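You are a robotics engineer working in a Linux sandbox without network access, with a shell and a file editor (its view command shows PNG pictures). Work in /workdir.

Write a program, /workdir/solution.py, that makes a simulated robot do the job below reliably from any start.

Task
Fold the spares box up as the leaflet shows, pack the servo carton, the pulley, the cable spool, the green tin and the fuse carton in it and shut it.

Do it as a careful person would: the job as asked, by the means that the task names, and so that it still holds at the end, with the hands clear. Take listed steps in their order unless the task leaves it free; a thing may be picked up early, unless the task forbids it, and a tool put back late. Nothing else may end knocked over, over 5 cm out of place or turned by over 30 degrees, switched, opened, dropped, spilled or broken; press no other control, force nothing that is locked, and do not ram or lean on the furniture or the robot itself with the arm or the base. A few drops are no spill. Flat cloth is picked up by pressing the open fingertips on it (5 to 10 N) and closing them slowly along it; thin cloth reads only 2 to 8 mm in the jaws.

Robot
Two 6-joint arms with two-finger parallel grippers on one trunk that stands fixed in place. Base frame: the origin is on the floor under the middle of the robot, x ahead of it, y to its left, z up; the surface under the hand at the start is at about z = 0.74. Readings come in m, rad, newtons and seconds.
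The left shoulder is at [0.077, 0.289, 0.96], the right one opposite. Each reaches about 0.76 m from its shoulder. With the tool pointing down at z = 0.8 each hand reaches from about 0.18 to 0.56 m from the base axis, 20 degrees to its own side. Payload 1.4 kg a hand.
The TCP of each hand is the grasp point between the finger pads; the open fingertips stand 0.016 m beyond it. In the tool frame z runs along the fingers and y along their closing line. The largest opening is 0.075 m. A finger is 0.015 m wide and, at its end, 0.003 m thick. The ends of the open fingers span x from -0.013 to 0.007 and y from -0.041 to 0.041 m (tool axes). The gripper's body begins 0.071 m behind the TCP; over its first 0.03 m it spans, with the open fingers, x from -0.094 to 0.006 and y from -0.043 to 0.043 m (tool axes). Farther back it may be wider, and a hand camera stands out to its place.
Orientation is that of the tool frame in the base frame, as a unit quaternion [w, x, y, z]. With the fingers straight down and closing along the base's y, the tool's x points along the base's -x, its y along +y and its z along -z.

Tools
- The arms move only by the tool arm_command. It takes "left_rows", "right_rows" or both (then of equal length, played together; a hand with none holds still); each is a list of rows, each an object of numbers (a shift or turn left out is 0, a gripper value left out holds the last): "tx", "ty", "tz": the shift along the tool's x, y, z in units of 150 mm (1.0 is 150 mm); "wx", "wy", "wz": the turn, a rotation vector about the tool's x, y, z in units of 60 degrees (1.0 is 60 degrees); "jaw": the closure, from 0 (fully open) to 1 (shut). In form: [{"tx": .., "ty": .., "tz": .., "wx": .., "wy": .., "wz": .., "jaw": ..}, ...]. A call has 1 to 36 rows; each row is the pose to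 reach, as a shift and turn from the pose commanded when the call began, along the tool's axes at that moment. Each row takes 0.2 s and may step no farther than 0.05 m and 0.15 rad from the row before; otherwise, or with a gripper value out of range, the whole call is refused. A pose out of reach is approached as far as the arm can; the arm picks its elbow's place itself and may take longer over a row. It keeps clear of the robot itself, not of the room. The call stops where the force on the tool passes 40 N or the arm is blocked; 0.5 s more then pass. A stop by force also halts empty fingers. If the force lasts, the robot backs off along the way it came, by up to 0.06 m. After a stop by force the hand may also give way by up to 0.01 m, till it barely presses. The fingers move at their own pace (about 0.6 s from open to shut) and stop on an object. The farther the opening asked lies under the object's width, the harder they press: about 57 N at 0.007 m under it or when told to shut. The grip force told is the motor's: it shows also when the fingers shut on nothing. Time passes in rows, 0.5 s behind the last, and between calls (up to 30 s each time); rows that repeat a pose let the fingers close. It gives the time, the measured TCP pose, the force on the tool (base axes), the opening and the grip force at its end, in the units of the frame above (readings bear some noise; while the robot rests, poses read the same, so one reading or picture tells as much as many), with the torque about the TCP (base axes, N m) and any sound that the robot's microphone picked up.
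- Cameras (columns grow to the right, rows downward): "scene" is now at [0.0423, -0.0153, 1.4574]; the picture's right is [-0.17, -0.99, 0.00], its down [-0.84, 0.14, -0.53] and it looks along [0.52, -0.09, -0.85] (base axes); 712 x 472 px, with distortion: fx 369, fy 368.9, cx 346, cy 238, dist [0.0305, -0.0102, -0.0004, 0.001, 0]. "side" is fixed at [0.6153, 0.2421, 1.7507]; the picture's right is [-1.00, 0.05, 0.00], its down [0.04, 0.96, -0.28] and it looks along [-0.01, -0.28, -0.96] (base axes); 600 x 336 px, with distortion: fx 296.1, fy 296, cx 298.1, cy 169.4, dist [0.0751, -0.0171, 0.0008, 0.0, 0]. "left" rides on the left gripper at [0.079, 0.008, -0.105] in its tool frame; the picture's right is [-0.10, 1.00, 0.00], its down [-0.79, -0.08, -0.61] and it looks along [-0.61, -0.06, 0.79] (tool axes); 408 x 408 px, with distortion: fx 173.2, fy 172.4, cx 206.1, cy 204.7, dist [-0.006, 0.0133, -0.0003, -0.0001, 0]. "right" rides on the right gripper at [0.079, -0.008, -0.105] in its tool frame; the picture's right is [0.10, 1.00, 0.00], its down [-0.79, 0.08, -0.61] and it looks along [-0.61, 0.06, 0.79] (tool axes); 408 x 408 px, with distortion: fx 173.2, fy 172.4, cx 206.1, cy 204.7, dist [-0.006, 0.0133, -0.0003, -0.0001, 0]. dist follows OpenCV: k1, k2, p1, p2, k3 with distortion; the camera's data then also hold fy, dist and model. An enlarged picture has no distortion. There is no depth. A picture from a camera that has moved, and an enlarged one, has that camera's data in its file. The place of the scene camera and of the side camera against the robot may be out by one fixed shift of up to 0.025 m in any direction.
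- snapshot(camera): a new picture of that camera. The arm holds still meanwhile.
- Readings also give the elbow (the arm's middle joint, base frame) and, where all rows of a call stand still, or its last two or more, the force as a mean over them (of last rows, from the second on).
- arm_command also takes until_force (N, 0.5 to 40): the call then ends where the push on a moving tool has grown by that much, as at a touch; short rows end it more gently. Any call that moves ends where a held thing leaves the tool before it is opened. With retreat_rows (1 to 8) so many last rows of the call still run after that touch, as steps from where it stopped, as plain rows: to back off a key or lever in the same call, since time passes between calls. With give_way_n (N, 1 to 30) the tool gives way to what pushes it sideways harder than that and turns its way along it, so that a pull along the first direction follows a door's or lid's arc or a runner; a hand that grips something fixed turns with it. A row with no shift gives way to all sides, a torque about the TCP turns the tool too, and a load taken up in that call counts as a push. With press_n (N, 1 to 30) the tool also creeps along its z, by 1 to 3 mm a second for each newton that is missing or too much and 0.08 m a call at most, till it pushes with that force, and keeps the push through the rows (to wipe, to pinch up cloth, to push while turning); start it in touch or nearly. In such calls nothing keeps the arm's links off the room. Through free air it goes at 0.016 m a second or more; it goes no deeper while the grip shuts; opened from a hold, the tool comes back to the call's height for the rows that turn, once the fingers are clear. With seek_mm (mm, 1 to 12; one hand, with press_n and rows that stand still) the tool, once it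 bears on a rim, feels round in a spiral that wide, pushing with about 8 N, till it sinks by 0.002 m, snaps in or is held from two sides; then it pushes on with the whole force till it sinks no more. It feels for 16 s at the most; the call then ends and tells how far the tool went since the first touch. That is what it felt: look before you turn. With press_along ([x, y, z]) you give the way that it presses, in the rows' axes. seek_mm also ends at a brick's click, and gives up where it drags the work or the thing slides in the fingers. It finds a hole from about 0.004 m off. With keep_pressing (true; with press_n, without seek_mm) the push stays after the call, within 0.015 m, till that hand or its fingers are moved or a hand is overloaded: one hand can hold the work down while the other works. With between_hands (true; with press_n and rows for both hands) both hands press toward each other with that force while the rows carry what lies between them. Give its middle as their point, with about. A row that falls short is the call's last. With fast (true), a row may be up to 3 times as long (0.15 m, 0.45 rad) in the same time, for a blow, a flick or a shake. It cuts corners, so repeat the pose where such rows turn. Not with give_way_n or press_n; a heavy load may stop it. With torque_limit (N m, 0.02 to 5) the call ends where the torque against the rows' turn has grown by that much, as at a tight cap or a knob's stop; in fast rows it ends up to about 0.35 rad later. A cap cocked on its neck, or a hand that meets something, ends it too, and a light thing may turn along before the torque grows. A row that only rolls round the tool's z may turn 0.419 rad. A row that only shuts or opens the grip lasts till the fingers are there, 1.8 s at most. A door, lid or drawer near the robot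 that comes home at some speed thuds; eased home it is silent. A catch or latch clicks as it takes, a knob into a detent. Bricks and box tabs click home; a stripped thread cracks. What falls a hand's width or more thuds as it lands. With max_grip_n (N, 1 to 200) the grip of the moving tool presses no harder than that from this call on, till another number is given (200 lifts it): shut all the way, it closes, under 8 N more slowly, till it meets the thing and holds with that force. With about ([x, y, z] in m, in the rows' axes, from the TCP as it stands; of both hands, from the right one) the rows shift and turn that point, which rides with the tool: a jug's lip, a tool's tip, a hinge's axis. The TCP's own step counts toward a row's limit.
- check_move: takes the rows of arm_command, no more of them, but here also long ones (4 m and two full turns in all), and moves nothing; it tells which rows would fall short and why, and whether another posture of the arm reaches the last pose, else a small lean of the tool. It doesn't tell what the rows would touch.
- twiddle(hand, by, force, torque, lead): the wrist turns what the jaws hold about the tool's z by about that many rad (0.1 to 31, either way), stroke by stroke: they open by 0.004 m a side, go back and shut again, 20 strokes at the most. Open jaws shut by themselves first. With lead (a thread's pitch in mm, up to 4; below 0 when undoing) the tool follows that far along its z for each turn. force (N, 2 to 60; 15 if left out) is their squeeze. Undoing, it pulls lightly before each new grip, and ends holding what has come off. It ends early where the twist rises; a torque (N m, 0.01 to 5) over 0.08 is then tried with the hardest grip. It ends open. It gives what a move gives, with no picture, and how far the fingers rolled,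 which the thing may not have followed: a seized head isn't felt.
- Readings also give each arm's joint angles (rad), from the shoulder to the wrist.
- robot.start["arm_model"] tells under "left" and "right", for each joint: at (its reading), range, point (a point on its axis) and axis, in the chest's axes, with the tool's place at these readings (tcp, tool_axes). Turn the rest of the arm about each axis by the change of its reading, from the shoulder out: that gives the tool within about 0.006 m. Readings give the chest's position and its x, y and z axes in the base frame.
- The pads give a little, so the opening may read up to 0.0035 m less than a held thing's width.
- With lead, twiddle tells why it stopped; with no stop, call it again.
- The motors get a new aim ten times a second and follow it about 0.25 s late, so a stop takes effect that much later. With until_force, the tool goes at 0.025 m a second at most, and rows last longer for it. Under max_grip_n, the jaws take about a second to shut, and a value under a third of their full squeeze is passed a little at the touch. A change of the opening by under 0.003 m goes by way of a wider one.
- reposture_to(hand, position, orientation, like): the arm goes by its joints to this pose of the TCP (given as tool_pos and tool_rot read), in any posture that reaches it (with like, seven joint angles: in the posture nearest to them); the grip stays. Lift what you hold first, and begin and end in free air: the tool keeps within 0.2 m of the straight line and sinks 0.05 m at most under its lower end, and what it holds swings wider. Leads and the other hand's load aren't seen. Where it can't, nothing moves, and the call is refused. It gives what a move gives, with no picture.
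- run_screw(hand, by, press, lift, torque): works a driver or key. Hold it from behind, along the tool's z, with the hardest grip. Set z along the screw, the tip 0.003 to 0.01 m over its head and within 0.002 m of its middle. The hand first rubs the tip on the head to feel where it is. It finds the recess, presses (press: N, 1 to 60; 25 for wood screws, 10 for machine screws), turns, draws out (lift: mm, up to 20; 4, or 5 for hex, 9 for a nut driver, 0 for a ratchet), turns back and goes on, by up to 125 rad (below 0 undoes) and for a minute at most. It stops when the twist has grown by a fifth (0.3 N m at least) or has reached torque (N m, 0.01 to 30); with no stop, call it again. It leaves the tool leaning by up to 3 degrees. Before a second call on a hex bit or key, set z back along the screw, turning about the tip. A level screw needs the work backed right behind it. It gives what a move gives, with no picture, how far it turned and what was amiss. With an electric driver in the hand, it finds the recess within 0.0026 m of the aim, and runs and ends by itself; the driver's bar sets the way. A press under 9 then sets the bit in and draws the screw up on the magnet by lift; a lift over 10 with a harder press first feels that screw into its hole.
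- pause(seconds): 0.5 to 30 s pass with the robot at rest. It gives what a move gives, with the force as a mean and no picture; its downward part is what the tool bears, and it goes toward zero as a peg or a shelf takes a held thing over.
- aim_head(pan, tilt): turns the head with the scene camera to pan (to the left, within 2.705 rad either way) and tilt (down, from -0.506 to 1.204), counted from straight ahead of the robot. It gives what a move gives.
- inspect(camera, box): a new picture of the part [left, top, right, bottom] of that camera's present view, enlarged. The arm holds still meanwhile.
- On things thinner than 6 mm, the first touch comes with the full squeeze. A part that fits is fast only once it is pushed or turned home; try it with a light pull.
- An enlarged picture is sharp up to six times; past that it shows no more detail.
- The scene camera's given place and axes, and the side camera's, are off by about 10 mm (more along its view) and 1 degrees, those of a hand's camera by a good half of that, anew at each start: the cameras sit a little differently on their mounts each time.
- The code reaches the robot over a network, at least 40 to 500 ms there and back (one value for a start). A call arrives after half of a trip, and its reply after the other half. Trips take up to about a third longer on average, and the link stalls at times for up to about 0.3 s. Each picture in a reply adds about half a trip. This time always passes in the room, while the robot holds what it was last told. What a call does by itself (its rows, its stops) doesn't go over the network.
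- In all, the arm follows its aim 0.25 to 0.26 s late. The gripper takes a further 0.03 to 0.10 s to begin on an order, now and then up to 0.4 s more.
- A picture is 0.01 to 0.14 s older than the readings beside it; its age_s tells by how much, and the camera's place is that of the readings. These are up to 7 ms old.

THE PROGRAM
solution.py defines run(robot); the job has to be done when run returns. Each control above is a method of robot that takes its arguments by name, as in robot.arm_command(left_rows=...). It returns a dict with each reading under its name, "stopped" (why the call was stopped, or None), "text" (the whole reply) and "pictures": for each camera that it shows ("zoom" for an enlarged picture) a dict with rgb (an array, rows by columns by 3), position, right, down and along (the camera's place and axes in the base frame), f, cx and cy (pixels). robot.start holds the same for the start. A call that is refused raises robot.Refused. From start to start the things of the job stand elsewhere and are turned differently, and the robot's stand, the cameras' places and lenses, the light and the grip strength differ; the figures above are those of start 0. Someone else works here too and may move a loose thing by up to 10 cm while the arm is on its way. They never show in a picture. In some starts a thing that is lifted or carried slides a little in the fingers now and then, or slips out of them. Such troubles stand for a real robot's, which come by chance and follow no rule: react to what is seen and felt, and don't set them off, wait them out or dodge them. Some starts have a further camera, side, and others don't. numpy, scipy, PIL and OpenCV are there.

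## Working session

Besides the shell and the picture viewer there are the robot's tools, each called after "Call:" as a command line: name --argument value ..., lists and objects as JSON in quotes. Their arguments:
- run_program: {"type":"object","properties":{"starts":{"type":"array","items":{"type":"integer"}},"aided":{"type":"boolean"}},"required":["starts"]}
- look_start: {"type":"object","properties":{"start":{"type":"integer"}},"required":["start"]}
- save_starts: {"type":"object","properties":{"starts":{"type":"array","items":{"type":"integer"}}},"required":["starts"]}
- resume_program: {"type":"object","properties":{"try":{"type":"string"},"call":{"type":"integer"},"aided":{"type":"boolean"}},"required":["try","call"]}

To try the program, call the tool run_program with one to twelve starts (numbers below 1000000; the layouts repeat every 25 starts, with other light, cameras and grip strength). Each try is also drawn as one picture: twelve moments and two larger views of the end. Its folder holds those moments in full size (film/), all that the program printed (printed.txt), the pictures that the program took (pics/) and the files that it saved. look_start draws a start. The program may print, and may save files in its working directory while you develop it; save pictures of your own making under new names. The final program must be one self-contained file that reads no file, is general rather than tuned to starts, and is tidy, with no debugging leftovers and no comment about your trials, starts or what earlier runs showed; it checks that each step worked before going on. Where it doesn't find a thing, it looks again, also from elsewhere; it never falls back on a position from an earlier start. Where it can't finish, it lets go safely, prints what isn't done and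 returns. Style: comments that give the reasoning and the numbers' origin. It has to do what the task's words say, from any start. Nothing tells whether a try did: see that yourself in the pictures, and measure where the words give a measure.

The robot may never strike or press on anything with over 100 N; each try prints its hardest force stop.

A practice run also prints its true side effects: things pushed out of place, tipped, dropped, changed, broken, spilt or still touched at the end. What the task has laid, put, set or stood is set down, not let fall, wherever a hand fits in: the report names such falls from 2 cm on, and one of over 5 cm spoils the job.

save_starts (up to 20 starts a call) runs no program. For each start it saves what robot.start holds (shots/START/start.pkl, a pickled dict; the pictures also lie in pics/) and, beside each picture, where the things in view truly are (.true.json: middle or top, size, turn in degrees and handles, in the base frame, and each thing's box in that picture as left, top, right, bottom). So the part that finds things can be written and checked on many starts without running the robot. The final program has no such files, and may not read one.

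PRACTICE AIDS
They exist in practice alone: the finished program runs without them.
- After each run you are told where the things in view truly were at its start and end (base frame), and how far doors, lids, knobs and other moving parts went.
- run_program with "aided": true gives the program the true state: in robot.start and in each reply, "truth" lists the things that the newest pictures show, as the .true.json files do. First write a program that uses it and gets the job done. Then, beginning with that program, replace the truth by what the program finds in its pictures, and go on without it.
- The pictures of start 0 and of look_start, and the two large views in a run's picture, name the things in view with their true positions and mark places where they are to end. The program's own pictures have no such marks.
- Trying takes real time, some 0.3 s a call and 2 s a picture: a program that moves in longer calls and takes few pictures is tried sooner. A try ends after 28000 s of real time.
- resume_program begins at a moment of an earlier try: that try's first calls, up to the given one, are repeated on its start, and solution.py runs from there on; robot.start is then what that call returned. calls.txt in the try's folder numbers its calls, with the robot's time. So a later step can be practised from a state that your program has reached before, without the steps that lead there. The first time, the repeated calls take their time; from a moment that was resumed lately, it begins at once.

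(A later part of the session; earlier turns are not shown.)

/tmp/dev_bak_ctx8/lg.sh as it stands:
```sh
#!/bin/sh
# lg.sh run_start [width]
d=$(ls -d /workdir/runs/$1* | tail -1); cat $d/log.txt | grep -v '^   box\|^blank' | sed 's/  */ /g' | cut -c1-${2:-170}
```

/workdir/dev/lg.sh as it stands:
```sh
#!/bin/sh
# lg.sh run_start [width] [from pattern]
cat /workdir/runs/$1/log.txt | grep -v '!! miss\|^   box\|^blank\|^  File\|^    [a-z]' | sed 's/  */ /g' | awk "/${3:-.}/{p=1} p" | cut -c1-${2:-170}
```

```bash
cd /workdir/dev; cat p6_lid.py; cat p8_pack.py
```

```text
# A lid that stands further over than this has its flap in already, and only needs pressing home.
AJAR = 166


class LidHands:
    """The two hands at the lid. The box floats between them, so each push by one is met by the other."""

    def __init__(self, rig, box, rear, rear_turn, front_turn):
        self.rig, self.box, self.rear, self.front = rig, box, rear, other(rear)
        self.rear_turn, self.front_turn = rear_turn, front_turn

    def behind(self, row):
        return rear_key(self.rear_turn, *row).within(self.box)

    def before(self, y, z, push=0.0):
        return front_key(self.front_turn, y, z, push).within(self.box)

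    def stop(self, gap=0.0, push=0.0):
        return stop_key(self.front_turn, gap, push).within(self.box)

    def both(self, *pairs, **options):
        if self.rig.play(dict(zip((self.rear, self.front), zip(*pairs))), hold=1, **options):
            raise Failed('a hand was stopped at the lid')

    def lower(self, lid, push, press):
        """Presses the lid down to an angle, harder and harder. Tells whether it got there."""
        for more in (0, 2.5, 5):
            key = self.behind(corner_row(lid, push, press + more))
            self.both((key, self.rig[self.front].key), step=3)
            lidlog(self.j, self.rear, f'lower {lid} {more}')
            if (self.rig[self.rear].at - key.T)[2, 3] < 2.5:
                return True
        return False

    def swing(self, rows):
        rig, first = self.rig, self.behind(rows[0])
        start = Key(pose(12 * self.box[:3, 1]) @ first.T, first.jaw)
        self.both((start.raised(50), self.stop(12).raised(40)), (start, self.stop(12)), (start, self.stop(3)), step=12)
        rig.settle(self.rear, self.front, within=2.5)
        for row in rows:
            # The table's friction takes the first 1.5 N of the push.
            self.both((self.behind(row), self.stop(0, max(0, -row[4] - 1.5))), step=10)
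            lidlog(self.j, self.rear, 'swing')
        if not self.lower(71, 2.5, 2.5):
            raise Failed("the lid's wings would not go in")

    def tuck(self):
        """Bends the flap upright just over the front wall, and lowers the lid till the flap is a third of the way in."""
        rig, hold = self.rig, self.behind(corner_row(71, 0, 2.5))
        self.both((hold, self.stop(20)))
        for height in (55, 58, 53):
            self.both((hold, self.before(-100, 36)), (hold, self.before(-100, height + 2)), step=8)
            rig.settle(self.rear, self.front)
            lidlog(self.j, self.rear, 'ready')
            # The flap's crease takes 4.5 N mm a degree, which makes 6 N at its edge once it is upright.
            self.both(*[(self.behind(corner_row(71, push, 2.5)), self.before(y, height, push)) for y, push in ((-85, 0), (-72, 3.5), (-61, 6))], step=4)
            lidlog(self.j, self.rear, 'pushed')
            rig.settle(self.rear, self.front, within=2)
            lidlog(self.j, self.rear, 'settled')
            entered = self.lower(82, 6, 6.5)
            for arm in rig.arms.values():
                arm.trim = np.zeros(6)
            self.both((self.behind(corner_row(84, 0, 5)) if entered else hold, self.before(-90, height + 2)), step=6)
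            lidlog(self.j, self.rear, 'off')
            if entered:
                rig.move(self.front, self.before(-100, 110), hold=1)
                return
        raise Failed("the lid's flap would not go in")

    def press_home(self):
        rig, home = self.rig, self.behind(corner_row(91, 0, 0))
        clear = Key(pose(10 * self.box[:3, 1]) @ home.T, home.jaw)
        if rig[self.rear].at[2, 3] > TABLE_Z + 70:
            rig.move(self.rear, clear.raised(70), clear.raised(25), step=10)
        self.lower(91, 0, 5)
        # The longer the creases are held, the less they spring.
        rig.pause(SET)
        rig.move(self.rear, home, clear.raised(12), clear.raised(70), step=5, hold=1)
        lidlog(self.j, self.rear, 'left')

    # ------------------------------------------------------------ packing

    def spy(self, hand, names, near, reach):
        """Looks for things in the hand camera's free view; returns those that it finds."""
        camera, picture = self.rig[hand].camera, self.rig.zoom(hand, FREE_VIEW)
        found = {}
        for name in names:
            T, score = find_thing(picture, camera, name, near, reach)
            log('   spy', name, ints([*T[:2, 3], yaw_of(T)]), round(score, 2))
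            if score > 0.55:
                # On the bare table it stands lower than the plane that it was matched on.
                top = TABLE_Z + THINGS[name].size[2]
                T[:2, 3] += (T - camera)[:2, 3] * (TRAY_FLOOR - self.floor_under(T)) / (camera[2, 3] - top)
                found[name] = T
        return found, picture

    def in_box(self, T):
        return bool((np.abs(apply(inverse(self.box), T[:3, 3])[:2]) < (HALF_W, HALF_D)).all())

    def floor_under(self, T):
        on_tray = self.tray is not None and loaded_tray(self.tray).distance(T[:3, 3]) < 0
        return TRAY_FLOOR if on_tray else CARD if self.in_box(T) else 0.0

    def find_things(self):
        """Finds the tray and all that isn't packed yet: on the tray, where it was last, and then all around."""
        missing = [name for name in THINGS if name not in self.packed]
        tray = on_table(550, 100, 0) if self.tray is None else self.tray
        spots = [tray[:3, 3], *(self.things[name][:3, 3] for name in missing if name in self.things and not self.floor_under(self.things[name])),
                 *apply(tray, [[0, 90, 0], [0, -90, 0]]), self.box[:3, 3], (tray + self.box)[:3, 3] / 2,
                 *(tray[:3, 3] + 190 * direction for direction in COMPASS[::2]), *(self.box[:3, 3] + 190 * direction for direction in COMPASS[::2])]
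        for k, spot in enumerate(spots):
            try:
                hand = self.view(apply(inverse(self.box), spot), 260 if k else 340)
            except Failed:
                continue
            if not k:
                self.measure_tray(hand, tray)
            found = self.spy(hand, missing, spot, 250)[0]
            self.things.update(found)
            missing = [name for name in missing if name not in found]
            if not missing:
                return
        raise Failed(f'the {missing[0]} cannot be found')

    def measure_tray(self, hand, near):
        tray = find_tray(self.rig.picture(hand), self.rig[hand].camera, near, self.room.support > 10)
        log('   tray', tray is not None and ints([*tray[:2, 3], yaw_of(tray)]))
        if tray is not None:
            self.tray = tray
            self.room = self.room.having([loaded_tray(tray)])
        return tray is not None

    def surroundings(self, but=None):
        """What the fingers have to miss near a thing: the other things, the tray's rim and the box's walls."""
        prisms = [THINGS[name].prism(self.box @ self.packed[name] if name in self.packed else T) for name, T in self.things.items() if name != but]
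        for k, sign in itertools.product((0, 1), (1, -1)) if self.tray is not None and but else ():
            prisms.append(Prism(self.tray @ pose(sign * np.eye(3)[k] * (TRAY[k] / 2 - 3)), np.where(np.arange(2) == k, 6, TRAY), TRAY_RIM))
        return prisms + [wall.within(self.box) for wall in WALLS]

    def box_seen_from(self, T):
        return cKDTree(apply(inverse(T) @ self.box, box_points(self.angles).data))

    def picks(self, name, shift=None):
        """The best way for each hand and kind of grasp, as (hand, kind) -> (score, way); or after a shift of the tray."""
        T = self.things[name]
        if shift is None:
            ways = Ways(grasps(name, self.floor_under(T), T, self.surroundings(name)), self.box_seen_from(T))
        else:
            ways, T = Ways(grasps(name), box_points({})), pose(shift * (self.floor_under(T) == TRAY_FLOOR)) @ T
        found = {}
        for hand, arm in self.rig.arms.items():
            for way, margin in zip(ways.ways, ways.margins(arm.model, self.room.having([]), T[None])[0]):
                if margin >= TIGHT and margin - way.cost > found.get((hand, way.kind), [-np.inf])[0]:
                    found[hand, way.kind] = margin - way.cost, way
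        return found

    def packing(self, name, shift=None):
        """The Step for setting a thing down in the box, from a grasp that is nearly as easy as the best."""
        picks, kinds = self.picks(name, shift), {}
        enough = min(10, max((score for score, _ in picks.values()), default=0) - 3)
        for (hand, kind), (score, _) in picks.items():
            if score >= enough:
                kinds.setdefault(kind, []).append(hand)
        return Step(Ways(drops(name, kinds, self.packed), box_points(self.angles)), self.angles)

    def tray_grip(self, shift, walls):
        turned = self.tray[:3, :3].T @ shift
        things = [THINGS[name].prism(inverse(self.tray) @ T) for name, T in self.things.items() if name not in self.packed]
        return choose(self.rig, self.room.having([]), self.tray, Ways(rim_grips(turned, things), walls))

    def get_ready(self):
        """Finds the things, slides the box to where they can all go in, and draws the tray nearer if some are out of reach."""
        self.find_things()
        self.home = self.home if self.drawn else self.tray
        for name, T in self.things.items():
            # What has fallen into the box is left there if the fingers cannot get at it.
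            if name not in self.packed and self.in_box(T) and not self.picks(name):
                self.packed[name] = inverse(self.box) @ T
                self.done.add(name)
        loose = {name: T for name, T in self.things.items() if name not in self.packed}
        if not loose or (self.packed and all(self.packing(name).choose(self.rig, self.room, self.box) for name in loose)):
            return
        slides = Slides(self.rig, self.room, self.box, self.angles, slide_grips(self.angles, (0, -30, 30), (0,)))
        lid, tried, best = plan_step('lid', self.angles), [], None
        for shift in [np.zeros(3)] if self.tray is None else pulls(self.rig, self.room, self.tray, loose):
            if any(np.linalg.norm(shift - before) < 55 for before in tried):
                continue
            # Even the raised lid has to keep off the tray and its track, and off that of the hand on its rim.
            reserved = [Prism(pose(shift * part) @ self.tray, TRAY, 200) for part in (0, 0.5, 1) if self.tray is not None]
            if shift.any():
                grip = self.tray_grip(shift, box_points({}))
                if grip is None:
                    continue
                reserved.append(Sweep([self.tray @ key.T for key in grip.way.keys], 30))
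            room = self.room.having(reserved=self.room.reserved + reserved)
            path, scores = best_place(self.rig, room, slides, [self.packing(name, shift) for name in loose], [lid], 0.004)
            log('pull', ints(shift), ints(scores))
            tried.append(shift)
            if scores.min() > (best[0] + 2 if best else -np.inf):
                best = scores.min(), shift, path, room
            if len(tried) == 5 or (best and best[0] > 10):
                break
        if best is None:
            raise Failed('the things and the box cannot be brought within reach of one hand')
        _, shift, path, room = best
        self.slide(path)
        self.room = room
        if shift.any():
            self.draw_tray(shift)
            self.find_things()

    def draw_tray(self, shift):
        rig, choice = self.rig, self.tray_grip(shift, self.box_seen_from(self.tray))
        if choice is None:
            raise Failed('no hand can get at the tray')
        hand, keys = choice.hand, [key.within(self.tray) for key in choice.way.keys]
        log('== draw', hand, round(choice.score), ints(shift))
        self.park(other(hand))
        self.go(hand, keys[0])
        rig.move(hand, keys[1].raised(22), hold=1)
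        rig.settle(hand)
        rig.move(hand, keys[1].raised(0), keys[1], step=6, hold=1)
        rig.grip(hand, 0, 6, max_grip_n=200)
        T(self, hand, 'rim')
        if not 1 < rig[hand].width < 12:
            raise Failed("the fingers missed the tray's rim")
        start, self.drawn = rig[hand].at, True
        stopped = rig.move(hand, *[key.with_jaw(0) for key in keys[2:4]], step=12, hold=1)
        if not stopped:
            rig.settle(hand, within=4)
        T(self, hand, 'drawn')
        moved = pose((rig[hand].at - start)[:3, 3] * [1, 1, 0])
        self.things.update({name: moved @ T_ for name, T_ in self.things.items() if self.floor_under(T_) == TRAY_FLOOR})
        self.tray = moved @ self.tray
        self.room = self.room.having([loaded_tray(self.tray)])
        rig[hand].trim = np.zeros(6)
        rig.move(hand, Key(rig[hand].at))
        self.let_go(hand, 30, 45)
        if stopped:
            raise Failed('the tray would not slide')

    def count_things(self):
        """Looks into the box. What isn't where it was put has to be looked for and packed again."""
        missing = list(THINGS)
        # Glare can wash out a glossy top, so each further look is from another slant.
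        for slant, distance in ((0, 260), (25, 230), (-25, 230), (0, 190)):
            hand = self.view([0, 0, 0], distance, [rot(EY, slant) @ -UP])
            self.refresh(hand)
            camera, picture = self.rig[hand].camera, self.rig.zoom(hand, FREE_VIEW)
            # Bare card and the other things score 0.35 at most.
            missing = [name for name in missing if find_thing(picture, camera, name, (self.box @ self.packed[name])[:3, 3], 22)[1] < 0.42]
            log('count', distance, missing)
            if not missing:
                return
        self.packed = {name: T for name, T in self.packed.items() if name not in missing}
        self.done -= {'things', *missing}
        raise Failed(f'the {missing[0]} is not in the box')

    def put_back_tray(self):
        for _ in range(4):
            seen = self.drawn and self.measure_tray(self.view(apply(inverse(self.box), self.tray[:3, 3]), 340), self.tray)
            if not self.drawn or (seen and np.linalg.norm((self.home - self.tray)[:3, 3]) < 18):
                self.drawn, self.room = False, self.room.having(reserved=[])
                return
            self.draw_tray((self.home - self.tray)[:3, 3])
        raise Failed('the tray is not back in its place')

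    def pick(self, name, hand, kind):
        """Comes over a thing, follows it if it has been moved, and lifts it. Returns the grasp's key in the base frame."""
        rig, arm = self.rig, self.rig[hand]
        self.park(other(hand))
        for _ in range(4):
            before = self.things[name]
            way = self.picks(name).get((hand, kind), [0, None])[1]
            if way is None:
                raise Failed(f'the {name} is out of reach')
            self.go(hand, way.keys[0].within(before))
            seen = self.spy(hand, [name], before[:3, 3], 130)[0].get(name)
            if seen is None:
                raise Failed(f'the {name} is not where it was')
            turn = wrap(2 * (yaw_of(seen) - yaw_of(before))) / 2
            self.things[name] = on_table(*seen[:2, 3], yaw_of(before) + turn)
            if np.linalg.norm((seen - before)[:2, 3]) < 14 and abs(turn) < 10:
                break
        else:
            raise Failed(f'the {name} does not stay put')
        key = way.keys[1].within(self.things[name])
        rig.move(hand, key.raised(32), hold=1)
        rig.settle(hand)
        rig.move(hand, key, step=10, hold=1)
        if arm.lag > 12:
            raise Failed(f'the fingers met something beside the {name}')
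        rig.settle(hand)
        T(self, hand, 'at ' + name)
        # The heaviest thing needs about 2 N; 25 N is ample and doesn't crush a carton.
        rig.grip(hand, 0, 6, max_grip_n=25)
        T(self, hand, 'gripped')
        if abs(arm.width + 1.5 - kind[1]) > 5:
            raise Failed(f'the fingers missed the {name}')
        return key

    def set_down(self, hand, key, width):
        """Lowers the held thing to a key and 3 mm on, so that it stands before the fingers open."""
        rig, arm = self.rig, self.rig[hand]
        rig.move(hand, key.raised(46).with_jaw(0), hold=1)
        rig.settle(hand)
        rig.move(hand, key.raised(-3).with_jaw(0), step=8, hold=1)
        T(self, hand, 'down')
        if abs(arm.width + 1.5 - width) > 6 or arm.at[2, 3] > key.T[2, 3] + 11:
            return False
        arm.load = None
        rig.grip(hand, key.jaw, 3, max_grip_n=200)
        rig.move(hand, key, key.raised(OVER), step=12, hold=1)
        return True

    def holds_still(self, hand):
        """Tells whether a thing is still between the fingers; the narrowest is 32 mm wide."""
        self.rig.grip(hand, 0, 4)
        if self.rig[hand].width < 18:
            self.rig[hand].load = None
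        return self.rig[hand].load is not None

    def put_aside(self, hand):
        """Lowers a thing that cannot be taken anywhere else straight down, till it stands on something."""
        arm = self.rig[hand]
        if self.holds_still(hand):
            drop = apply(arm.at, arm.load)[:, 2].min() - TABLE_Z
            self.rig.move(hand, Key(pose(-drop * UP) @ arm.at, 0), step=6, hold=1, until_force=8)
            arm.load = None
            self.rig.move(hand, *[Key(arm.at, min(75.0, arm.width + 14))] * 3, max_grip_n=200)

    def pack(self, name, choice):
        rig, hand, arm, way, thing = self.rig, choice.hand, self.rig[choice.hand], choice.way, THINGS[name]
        key, width = self.pick(name, hand, way.kind), way.kind[1]
        arm.load = apply(inverse(key.T) @ self.things[name], thing.corners(self.floor_under(self.things[name])))
        try:
            rig.move(hand, key.raised(OVER if self.in_box(key.T) else LIFT).with_jaw(0), step=12, hold=1)
            T(self, hand, 'lifted')
            for _ in range(3):
                planned = self.box
                if arm.width < width - 8:
                    break
                self.go(hand, way.keys[0].within(planned).with_jaw(0))
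                self.refresh(hand)
                if np.linalg.norm(apply(self.box, RIM[::100]) - apply(planned, RIM[::100]), axis=1).max() > 25:
                    continue
                if self.set_down(hand, way.keys[1].within(self.box), width):
                    self.packed[name] = way.place
                    T(self, hand, 'packed ' + where(self, name))
                    return
                rig.move(hand, way.keys[0].within(self.box).with_jaw(0), step=12, hold=1)
            raise Failed(f'the {name} could not be set down in the box')
        except Failed:
            if not self.holds_still(hand):
                self.things[name] = on_table(*arm.at[:2, 3], 0)
                raise Failed(f'the {name} slipped out of the fingers') from None
            self.go(hand, key.raised(OVER).with_jaw(0))
            self.set_down(hand, key, arm.width + 1.5)
            raise
```

```bash
cd /workdir/dev; ./lg.sh 071_start26 230 '^FAILED no hand can get at the lid'
```

```text
FAILED no hand can get at the lid 
 fit right 606 0.96 b32(1) rw91(1) f57(1) lw90(1) f0(0)
 fit right 607 0.96 rbe93(10) b33(1) rw92(1) f57(1) lw91(2)
place (400 -140 160) (20) evals 10 cost 247
 fit right 334 0.94 b34(2)
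600 holds at(113 0 22) lag(-1 -0 0) w2.2 F(-1 -0 -0) box (454 -283 741 142 0) 
601 slid 9/9 at(238 -55 22) lag(4 4 -0) w2.2 F(-1 -1 4) box (407 -131 741 162 0) 
 fit right 262 0.77 b35(3)
== lid right 20 cost 0.9 [(np.float64(0.9), 0)] t 1644
shut (0 -9 4) (-0 -4 -9) (7 -7 -3) (-2 2 -10) {'back': 32, 'lid': 0, 'flap': 57}
 fit left 589 0.96 lbe95(2) b35(1) lw91(4) l1(4)
611 swing at(268 77) lag(-1 -1 3) F(0 1) box(2 -11 3 0) l-0.5 hinge(103 27) f53.2 at(221 107) tip(223 142) r-25 gap45.1 
613 swing at(246 101) lag(-1 2 2) F(1 -0) box(2 -11 3 0) l-0.2 hinge(97 33) f53.2 at(202 131) tip(197 166) r-34 gap36.1 
615 swing at(204 131) lag(-1 4 3) F(1 -1) box(2 -11 3 0) l2.5 hinge(89 40) f53.2 at(160 164) tip(147 197) r-45 gap26.2 
617 swing at(156 133) lag(-1 4 -0) F(-0 1) box(2 -11 3 0) l5.0 hinge(81 44) f53.2 at(115 183) tip(92 210) r-62 gap-2.7 
619 swing at(115 123) lag(1 5 -4) F(1 0) box(2 -11 3 0) b85.1 l6.3 hinge(69 46) f53.2 at(66 189) tip(38 210) r-76 gap-26.1 
621 swing at(95 114) lag(1 2 -3) F(3 1) box(2 -11 3 0) b90.6 l11.2 hinge(65 46) f53.2 at(37 187) tip(4 200) r-85 gap-46.7 
623 swing at(81 101) lag(1 1 -3) F(3 2) box(2 -11 3 0) b90.6 l23.9 hinge(65 46) f53.2 at(6 177) tip(-29 185) r-93 gap-59.6 
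625 swing at(65 91) lag(2 1 -2) F(2 2) box(2 -11 3 0) b90.6 l38.0 hinge(65 46) f53.2 at(-24 158) tip(-59 158) r-92 gap-69.2 
627 swing at(59 65) lag(4 10 -5) F(0 3) box(2 -10 3 0) b90.6 l58.2 hinge(66 46) f53.1 at(-56 121) tip(-89 107) r-86 gap-100.2 
629 swing at(43 55) lag(1 1 3) F(1 1) box(2 -10 3 0) b90.6 l73.1 hinge(66 46) f53.1 at(-71 87) tip(-99 66) r-74 gap-97.6 
631 lower 71 0 at(43 55) lag(1 1 3) F(1 1) box(2 -10 3 0) b90.6 l73.1 hinge(66 46) f53.1 at(-71 87) tip(-99 66) r-74 gap-97.6 
637 ready at(44 57) lag(-1 -1 1) F(1 0) box(2 -10 3 0) b90.6 l71.6 hinge(66 46) f53.1 at(-70 90) tip(-99 70) r-78 gap-95.6 
639 pushed at(36 63) lag(-1 7 -6) F(6 4) box(3 -14 3 0) b89.9 l67.5 hinge(63 46) f113.5 at(-69 101) tip(-69 66) r39 gap-110.0 
643 settled at(38 62) lag(-1 5 -5) F(3 8) box(3 -14 3 0) b89.4 l68.2 hinge(63 46) f112.5 at(-69 101) tip(-69 66) r40 gap-111.6 
645 lower 82 0 at(39 60) lag(-1 5 -17) F(3 19) box(3 -14 3 0) b89.5 l67.8 hinge(63 46) f112.7 at(-69 102) tip(-69 67) r43 gap-112.3 
647 lower 82 2.5 at(39 60) lag(-1 4 -17) F(5 22) box(3 -14 3 0) b89.5 l67.8 hinge(63 46) f112.7 at(-68 102) tip(-68 67) r43 gap-111.6 
649 lower 82 5 at(39 59) lag(-1 4 -16) F(4 24) box(3 -14 3 0) b89.5 l67.9 hinge(63 46) f112.7 at(-68 102) tip(-68 67) r44 gap-111.8 
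653 off at(39 62) lag(-0 4 -5) F(-0 6) box(3 -14 3 0) b89.3 l68.1 hinge(63 46) f65.9 at(-68 102) tip(-94 78) r-51 gap-107.2 
658 ready at(43 60) lag(0 0 -3) F(-1 12) box(3 -14 3 0) b85.1 l73.5 hinge(66 46) f65.9 at(-66 98) tip(-93 75) r-58 gap-104.5 
660 pushed at(37 62) lag(-1 7 -5) F(6 10) box(4 -15 4 0) b90.4 l66.4 hinge(62 46) f114.6 at(-69 103) tip(-69 68) r42 gap-110.3 
664 settled at(39 61) lag(1 4 -3) F(1 15) box(4 -15 4 0) b90.0 l67.2 hinge(62 46) f112.9 at(-69 102) tip(-69 67) r42 gap-112.5 
666 lower 82 0 at(38 59) lag(-0 5 -16) F(4 25) box(4 -15 4 0) b89.9 l67.4 hinge(62 46) f112.8 at(-69 102) tip(-69 67) r44 gap-112.1 
668 lower 82 2.5 at(39 59) lag(-0 5 -16) F(3 27) box(4 -15 4 0) b89.9 l67.4 hinge(62 46) f112.8 at(-69 102) tip(-69 67) r44 gap-112.3 
670 lower 82 5 at(40 58) lag(-1 4 -15) F(3 29) box(4 -15 4 0) b89.6 l67.7 hinge(62 46) f112.6 at(-69 102) tip(-69 67) r45 gap-113.1 
673 off at(40 62) lag(1 3 -5) F(-1 3) box(4 -15 4 0) b89.0 l68.4 hinge(63 46) f66.8 at(-69 102) tip(-94 77) r-49 gap-110.3 
678 ready at(41 60) lag(0 2 -3) F(1 8) box(4 -15 4 0) b85.9 l72.5 hinge(65 46) f66.8 at(-67 99) tip(-92 75) r-53 gap-107.2 
680 pushed at(36 62) lag(-1 7 -5) F(6 10) box(3 -15 4 0) b90.6 l66.0 hinge(61 46) f113.9 at(-70 103) tip(-70 68) r42 gap-110.2 
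684 settled at(39 60) lag(0 4 -3) F(2 13) box(3 -15 4 0) b88.5 l69.1 hinge(62 46) f112.0 at(-69 101) tip(-69 66) r42 gap-112.4 
686 lower 82 0 at(39 59) lag(0 4 -16) F(3 25) box(3 -15 4 0) b88.4 l69.3 hinge(62 46) f112.1 at(-69 101) tip(-69 66) r43 gap-112.7 
688 lower 82 2.5 at(39 59) lag(-0 4 -15) F(4 27) box(3 -15 4 0) b88.2 l69.4 hinge(62 46) f112.1 at(-69 101) tip(-69 66) r44 gap-112.9 
690 lower 82 5 at(40 57) lag(-1 3 -14) F(4 30) box(3 -15 4 0) b87.6 l70.1 hinge(64 46) f111.6 at(-69 101) tip(-69 66) r45 gap-113.8 
693 off at(39 61) lag(0 4 -4) F(0 4) box(3 -15 4 0) b87.5 l70.2 hinge(64 46) f66.9 at(-69 101) tip(-94 76) r-48 gap-109.9 
FAILED the lid's flap would not go in lf=67 l=70 bw=88 box (408 -127 741 163 0)
 fit right 821 0.93 b52(1) rw92(2) f75(1) lw94(2) l40(1)
 fit right 810 0.92 b52(1) rw98(6) f74(1) lw99(12) l41(1)
== lid right 19 cost 1.5 [(np.float64(2.4), 0)] t 1764
shut (1 -9 3) (-3 -3 -9) (4 -8 -4) (-3 3 -9) {'back': 52, 'lid': 40, 'flap': 74}
 fit left 189 0.94 lbe94(4) b48(2) lw86(4) l43(2)
712 swing at(128 8) lag(1 -10 -0) F(7 12) box(4 -11 3 0) b50.3 l41.7 hinge(95 36) 
715 swing at(104 17) lag(-1 2 3) F(1 1) box(5 -9 3 0) b65.4 l41.1 hinge(86 42) 
718 swing at(92 25) lag(-3 -1 4) F(4 -1) box(5 -9 2 1) b82.1 l41.1 hinge(73 50) 
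720 swing at(97 32) lag(-2 1 4) F(3 -2) box(5 -9 2 5) b84.5 l41.0 hinge(67 60) f66.6 at(-25 169) tip(-58 158) r-73 gap-173.8 
722 swing at(103 34) lag(-7 -2 7) F(3 -2) box(7 -10 -0 7) b83.2 l41.6 hinge(67 64) f66.6 at(-28 172) tip(-61 161) r-82 gap-176.5 
724 swing at(107 33) lag(-11 -9 13) F(2 -1) box(9 -11 -2 7) b86.0 l41.2 hinge(63 65) f66.6 at(-37 168) tip(-69 155) r-84 gap-184.0 
726 swing at(96 42) lag(-17 -27 19) F(6 0) box(10 -22 -5 10) b90.6 l41.0 hinge(45 72) f66.6 at(-66 161) tip(-97 145) r-91 gap-184.6 
728 swing at(87 36) lag(-21 -44 24) F(9 0) box(11 -33 -8 6) b90.6 l41.0 hinge(37 63) f66.6 at(-67 159) tip(-99 144) r-88 gap-182.0 
730 lower 71 0 at(87 36) lag(-21 -44 24) F(8 0) box(11 -33 -8 6) b90.6 l41.0 hinge(37 63) f66.6 at(-67 159) tip(-99 144) r-88 gap-181.9 
736 ready at(66 52) lag(-7 -22 8) F(12 -4) box(-0 -55 -2 12) b90.6 l38.4 hinge(20 79) f66.5 at(-74 186) tip(-108 176) r-98 gap-172.9 
739 pushed at(73 47) lag(-11 -30 13) F(20 -2) box(-5 -45 -8 12) b90.8 l29.3 hinge(29 72) 
 !! 740 left hand out of reach, approached as far as the arm can: row 1 (row 1: the arm would meet the other arm; short by 0.022 m and 0.052 rad)
 !! 740 right hand out of reach, approached as far as the arm can: row 1 (row 1: the arm would meet the other arm; short by 0.01 m and 0.035 rad)
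742 settled at(74 46) lag(-13 -30 14) F(21 -3) box(-4 -43 -9 12) b91.4 l27.9 hinge(30 71) 
745 lower 82 0 at(74 34) lag(-15 -30 12) F(20 2) box(-1 -45 -9 8) b91.6 l29.9 hinge(30 61) 
748 off at(80 19) lag(-23 -37 25) F(2 2) box(11 -60 -9 0) b71.1 l39.0 hinge(30 44) 
751 lower 91 0 at(77 14) lag(-19 -34 21) F(1 2) box(9 -64 -9 0) b69.7 l39.4 hinge(27 44) f64.1 at(-19 179) tip(-54 183) r-116 gap-156.7 
755 left at(64 95) lag(-0 -10 10) F(0 -2) box(2 -77 -9 0) b58.9 l39.8 hinge(21 40) f64.1 at(-0 181) tip(-33 193) r-86 gap-62.7 
 fit right 234 0.79 b63(2) f63(2) l53(1)
FAILED the lid does not stay shut lf=64 l=49 bw=66 wt=77 box (427 -50 741 146 0)
 fit right 726 0.89 b38(1) rw95(1) f72(1) lw93(1) l42(1)
 fit right 725 0.92 b37(1) rw94(1) f70(1) lw94(1) l43(1)
place (320 -260 0) (13) evals 91 cost 181717
 fit right 17 0.05
 fit right 65 0.11 b47(2) l38(2)
FAILED the box does not look as it should lf=67 l=42 rlw=92 llw=89 bw=51 box (346 -46 741 171 0)
 fit right 740 0.95 b56(1) f75(1) lw96(3) l36(2)
 fit right 738 0.94 b56(1) f75(1) lw101(9) l36(2)
place (360 -140 0) (19) evals 111 cost 895
 fit left 233 0.94 rbe90(5) b58(2) l42(4)
784 holds at(-111 -2 21) lag(-1 2 1) w2.0 F(1 -0 0) box (344 -46 742 171 0) 
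785 slid 12/20 at(13 -30 20) lag(0 -1 2) w2.1 F(1 -1 -0) iw=102 box (349 -135 742 -79 0) 
 fit left 165 0.86 rbe99(3) b53(2) l40(2)
 fit right 372 0.97 lbe94(3) b55(2) lw92(4) l37(3)
794 holds at(112 -30 22) lag(-1 0 -0) w1.9 F(-0 -0 0) 
795 slid 8/8 at(47 111 20) lag(-1 3 2) w1.8 F(-1 -1 -2) box (358 -133 742 1 0) 
 fit right 431 0.98
== lid left 19 cost 1.8 [(np.float64(1.2), 0)] t 1962
shut (0 9 -5) (-0 -5 -9) (3 9 3) (0 3 -10) {'back': 56, 'lid': 36, 'flap': 75}
 fit right 327 0.9 b49(2) lw89(3)
807 swing at(115 13) lag(-1 0 -1) F(1 2) box(1 8 2 0) b49.5 l41.1 hinge(114 36) 
810 swing at(99 22) lag(-1 4 -1) F(1 -2) box(1 8 2 0) b69.5 l39.7 hinge(101 44) 
812 swing at(88 28) lag(-1 2 -1) F(5 -0) box(1 8 2 1) b90.6 l39.9 hinge(83 50) f66.9 at(-12 156) tip(-46 146) r-62 gap-154.8 
814 swing at(95 28) lag(2 1 5) F(4 -2) box(0 8 3 2) b89.0 l39.8 hinge(83 53) f66.9 at(-10 160) tip(-44 151) r-68 gap-158.8 
816 swing at(101 26) lag(3 -1 11) F(4 -0) box(-1 7 4 3) b87.8 l39.9 hinge(83 54) f66.9 at(-10 163) tip(-43 151) r-61 gap-170.0 
818 swing at(107 24) lag(4 -11 17) F(4 -2) box(-2 7 4 3) b89.0 l40.8 hinge(82 54) f66.9 at(-15 159) tip(-48 147) r-72 gap-171.5 
820 swing at(101 33) lag(6 -35 22) F(7 -0) box(-1 -0 4 6) b90.6 l40.8 hinge(71 61) f66.9 at(-33 159) tip(-65 144) r-69 gap-174.9 
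822 swing at(99 21) lag(9 -54 30) F(11 -0) box(-2 -5 5 0) b90.7 l40.8 hinge(71 46) f66.8 at(-23 154) tip(-56 143) r-76 gap-168.0 
824 lower 71 0 at(99 21) lag(9 -54 30) F(11 0) box(-2 -5 5 0) b90.7 l40.8 hinge(71 46) f66.8 at(-23 154) tip(-56 143) r-76 gap-168.0 
830 ready at(70 39) lag(6 -25 13) F(12 -2) box(-3 -34 4 6) b90.7 l41.2 hinge(45 66) f66.8 at(-44 177) tip(-78 167) r-73 gap-168.0 
832 pushed at(84 37) lag(15 -38 14) F(22 -2) box(-12 -17 5 8) b91.5 l41.2 hinge(60 61) f66.8 at(-31 169) tip(-64 158) r-69 gap-165.0 
836 settled at(102 31) lag(0 0 0) F(2 1) box(-11 -24 5 0) b67.2 l40.2 hinge(70 43) stopped in row 1 (left hand): the arm was blocked (hand on s
838 lower 82 0 at(67 30) lag(9 -21 8) F(13 7) box(-3 -35 2 0) b91.1 l38.7 hinge(40 46) f66.7 at(-51 156) tip(-85 147) r-82 gap-156.3 
841 off at(67 26) lag(2 -21 10) F(10 6) box(2 -38 -0 1) b91.1 l38.6 hinge(39 46) f66.7 at(-49 159) tip(-83 150) r-78 gap-162.9 
844 lower 91 0 at(49 22) lag(-2 -4 7) F(4 5) box(6 -81 2 0) b54.3 l38.7 hinge(22 38) f66.7 at(14 181) tip(-19 193) r-89 gap-140.5 
848 left at(45 103) lag(-4 11 -5) F(-1 1) box(8 -91 2 0) b51.1 l38.6 hinge(14 37) f66.7 at(15 180) tip(-18 193) r-60 gap-62.1 
 fit right 480 0.82 rbe94(2) b40(1) rw92(3) l39(1)
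FAILED the lid does not stay shut l=35 bw=43 box (364 -228 741 1 0)
 fit right 653 0.93 rbe90(4) lbe85(3) b39(1) rw90(1) lw89(1) l41(1)
 fit right 653 0.93 rbe86(4) lbe83(4) b38(1) rw89(1) lw89(1) l42(1)
== lid left 14 cost 3.6 [(np.float64(1.2), 0)] t 2055
shut (-3 8 -5) (-0 -5 -9) (9 5 2) (1 1 -10) {'back': 39, 'lid': 41, 'flap': 75}
 fit right 653 0.99 rbe89(2) b38(1) rw87(2) l40(1)
871 swing at(132 10) lag(-2 -11 -5) F(10 10) box(2 10 2 0) b43.3 l35.4 hinge(120 32) 
874 swing at(100 13) lag(2 7 7) F(3 2) box(2 9 2 0) b64.8 l38.0 hinge(105 42) 
877 swing at(90 14) lag(4 0 12) F(4 -1) box(3 5 4 0) b74.8 l38.2 hinge(94 45) 
879 swing at(91 16) lag(4 5 17) F(3 -1) box(5 3 3 1) b83.1 l41.3 hinge(84 50) f65.6 at(-0 166) tip(-34 158) r-60 gap-171.0 
881 swing at(91 19) lag(2 7 18) F(2 1) box(7 -2 3 4) b85.7 l41.6 hinge(75 58) f65.6 at(-20 165) tip(-53 153) r-59 gap-179.8 
883 swing at(93 21) lag(1 2 20) F(3 2) box(10 -5 2 6) b86.4 l41.2 hinge(69 64) f65.6 at(-31 166) tip(-64 154) r-72 gap-182.4 
885 swing at(91 20) lag(0 -26 36) F(6 1) box(12 -10 2 5) b90.6 l40.7 hinge(62 58) f65.6 at(-40 158) tip(-72 145) r-71 gap-182.1 
887 swing at(89 17) lag(-0 -42 34) F(12 6) box(13 -12 1 3) b90.6 l40.7 hinge(62 54) f65.6 at(-37 157) tip(-70 144) r-70 gap-180.3 
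889 lower 71 0 at(89 17) lag(-0 -42 34) F(11 6) box(13 -12 1 3) b90.6 l40.7 hinge(62 54) f65.6 at(-38 157) tip(-70 144) r-67 gap-182.0 
896 ready at(46 52) lag(0 2 -1) F(-1 -0) box(-5 -96 3 0) b50.5 l34.6 hinge(9 36) 
898 pushed at(28 63) lag(-0 19 -12) F(-1 -0) box(-25 -116 -7 0) b46.5 l27.3 hinge(-8 34) f50.0 at(32 171) tip(13 201) r-86 gap-63.2 
902 settled at(47 55) lag(-1 1 -4) F(2 0) box(-25 -116 -7 0) b44.7 l31.1 hinge(-7 33) f53.5 at(28 172) tip(6 200) r-100 gap-60.7 
904 lower 82 0 at(64 20) lag(1 -17 19) F(5 1) box(-25 -116 -7 0) b44.5 l31.2 hinge(-7 33) f53.5 at(28 172) tip(6 200) r-139 gap-68.8 
907 off at(63 19) lag(4 -16 17) F(1 3) box(-25 -116 -7 0) b43.9 l31.5 hinge(-7 33) 
910 lower 91 0 at(64 20) lag(2 -16 9) F(-1 6) box(-25 -116 -7 0) b43.9 l31.5 hinge(-7 33) f53.5 at(29 171) tip(7 199) r-136 gap-69.4 
914 left at(59 92) lag(1 -1 7) F(0 0) box(-25 -116 -7 0) b43.9 l31.5 hinge(-7 33) f53.5 at(29 171) tip(7 199) r-77 gap-28.6 
 fit right 331 0.34 b63(2) f71(4) l62(2)
 fit right 272 0.37 b74(2) l40(2)
FAILED the box does not look as it should lf=54 l=31 box (335 -353 741 -8 0)
miss [ 3.1 7.1 24. 31.5]
CRASH e 3073, in run
 {'front': self.front, 'back': self.back, 'floor': self.lay_down, 'lid': self.shut}[name](choice)
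<run_path>.Failed: the box does not look as it should
```

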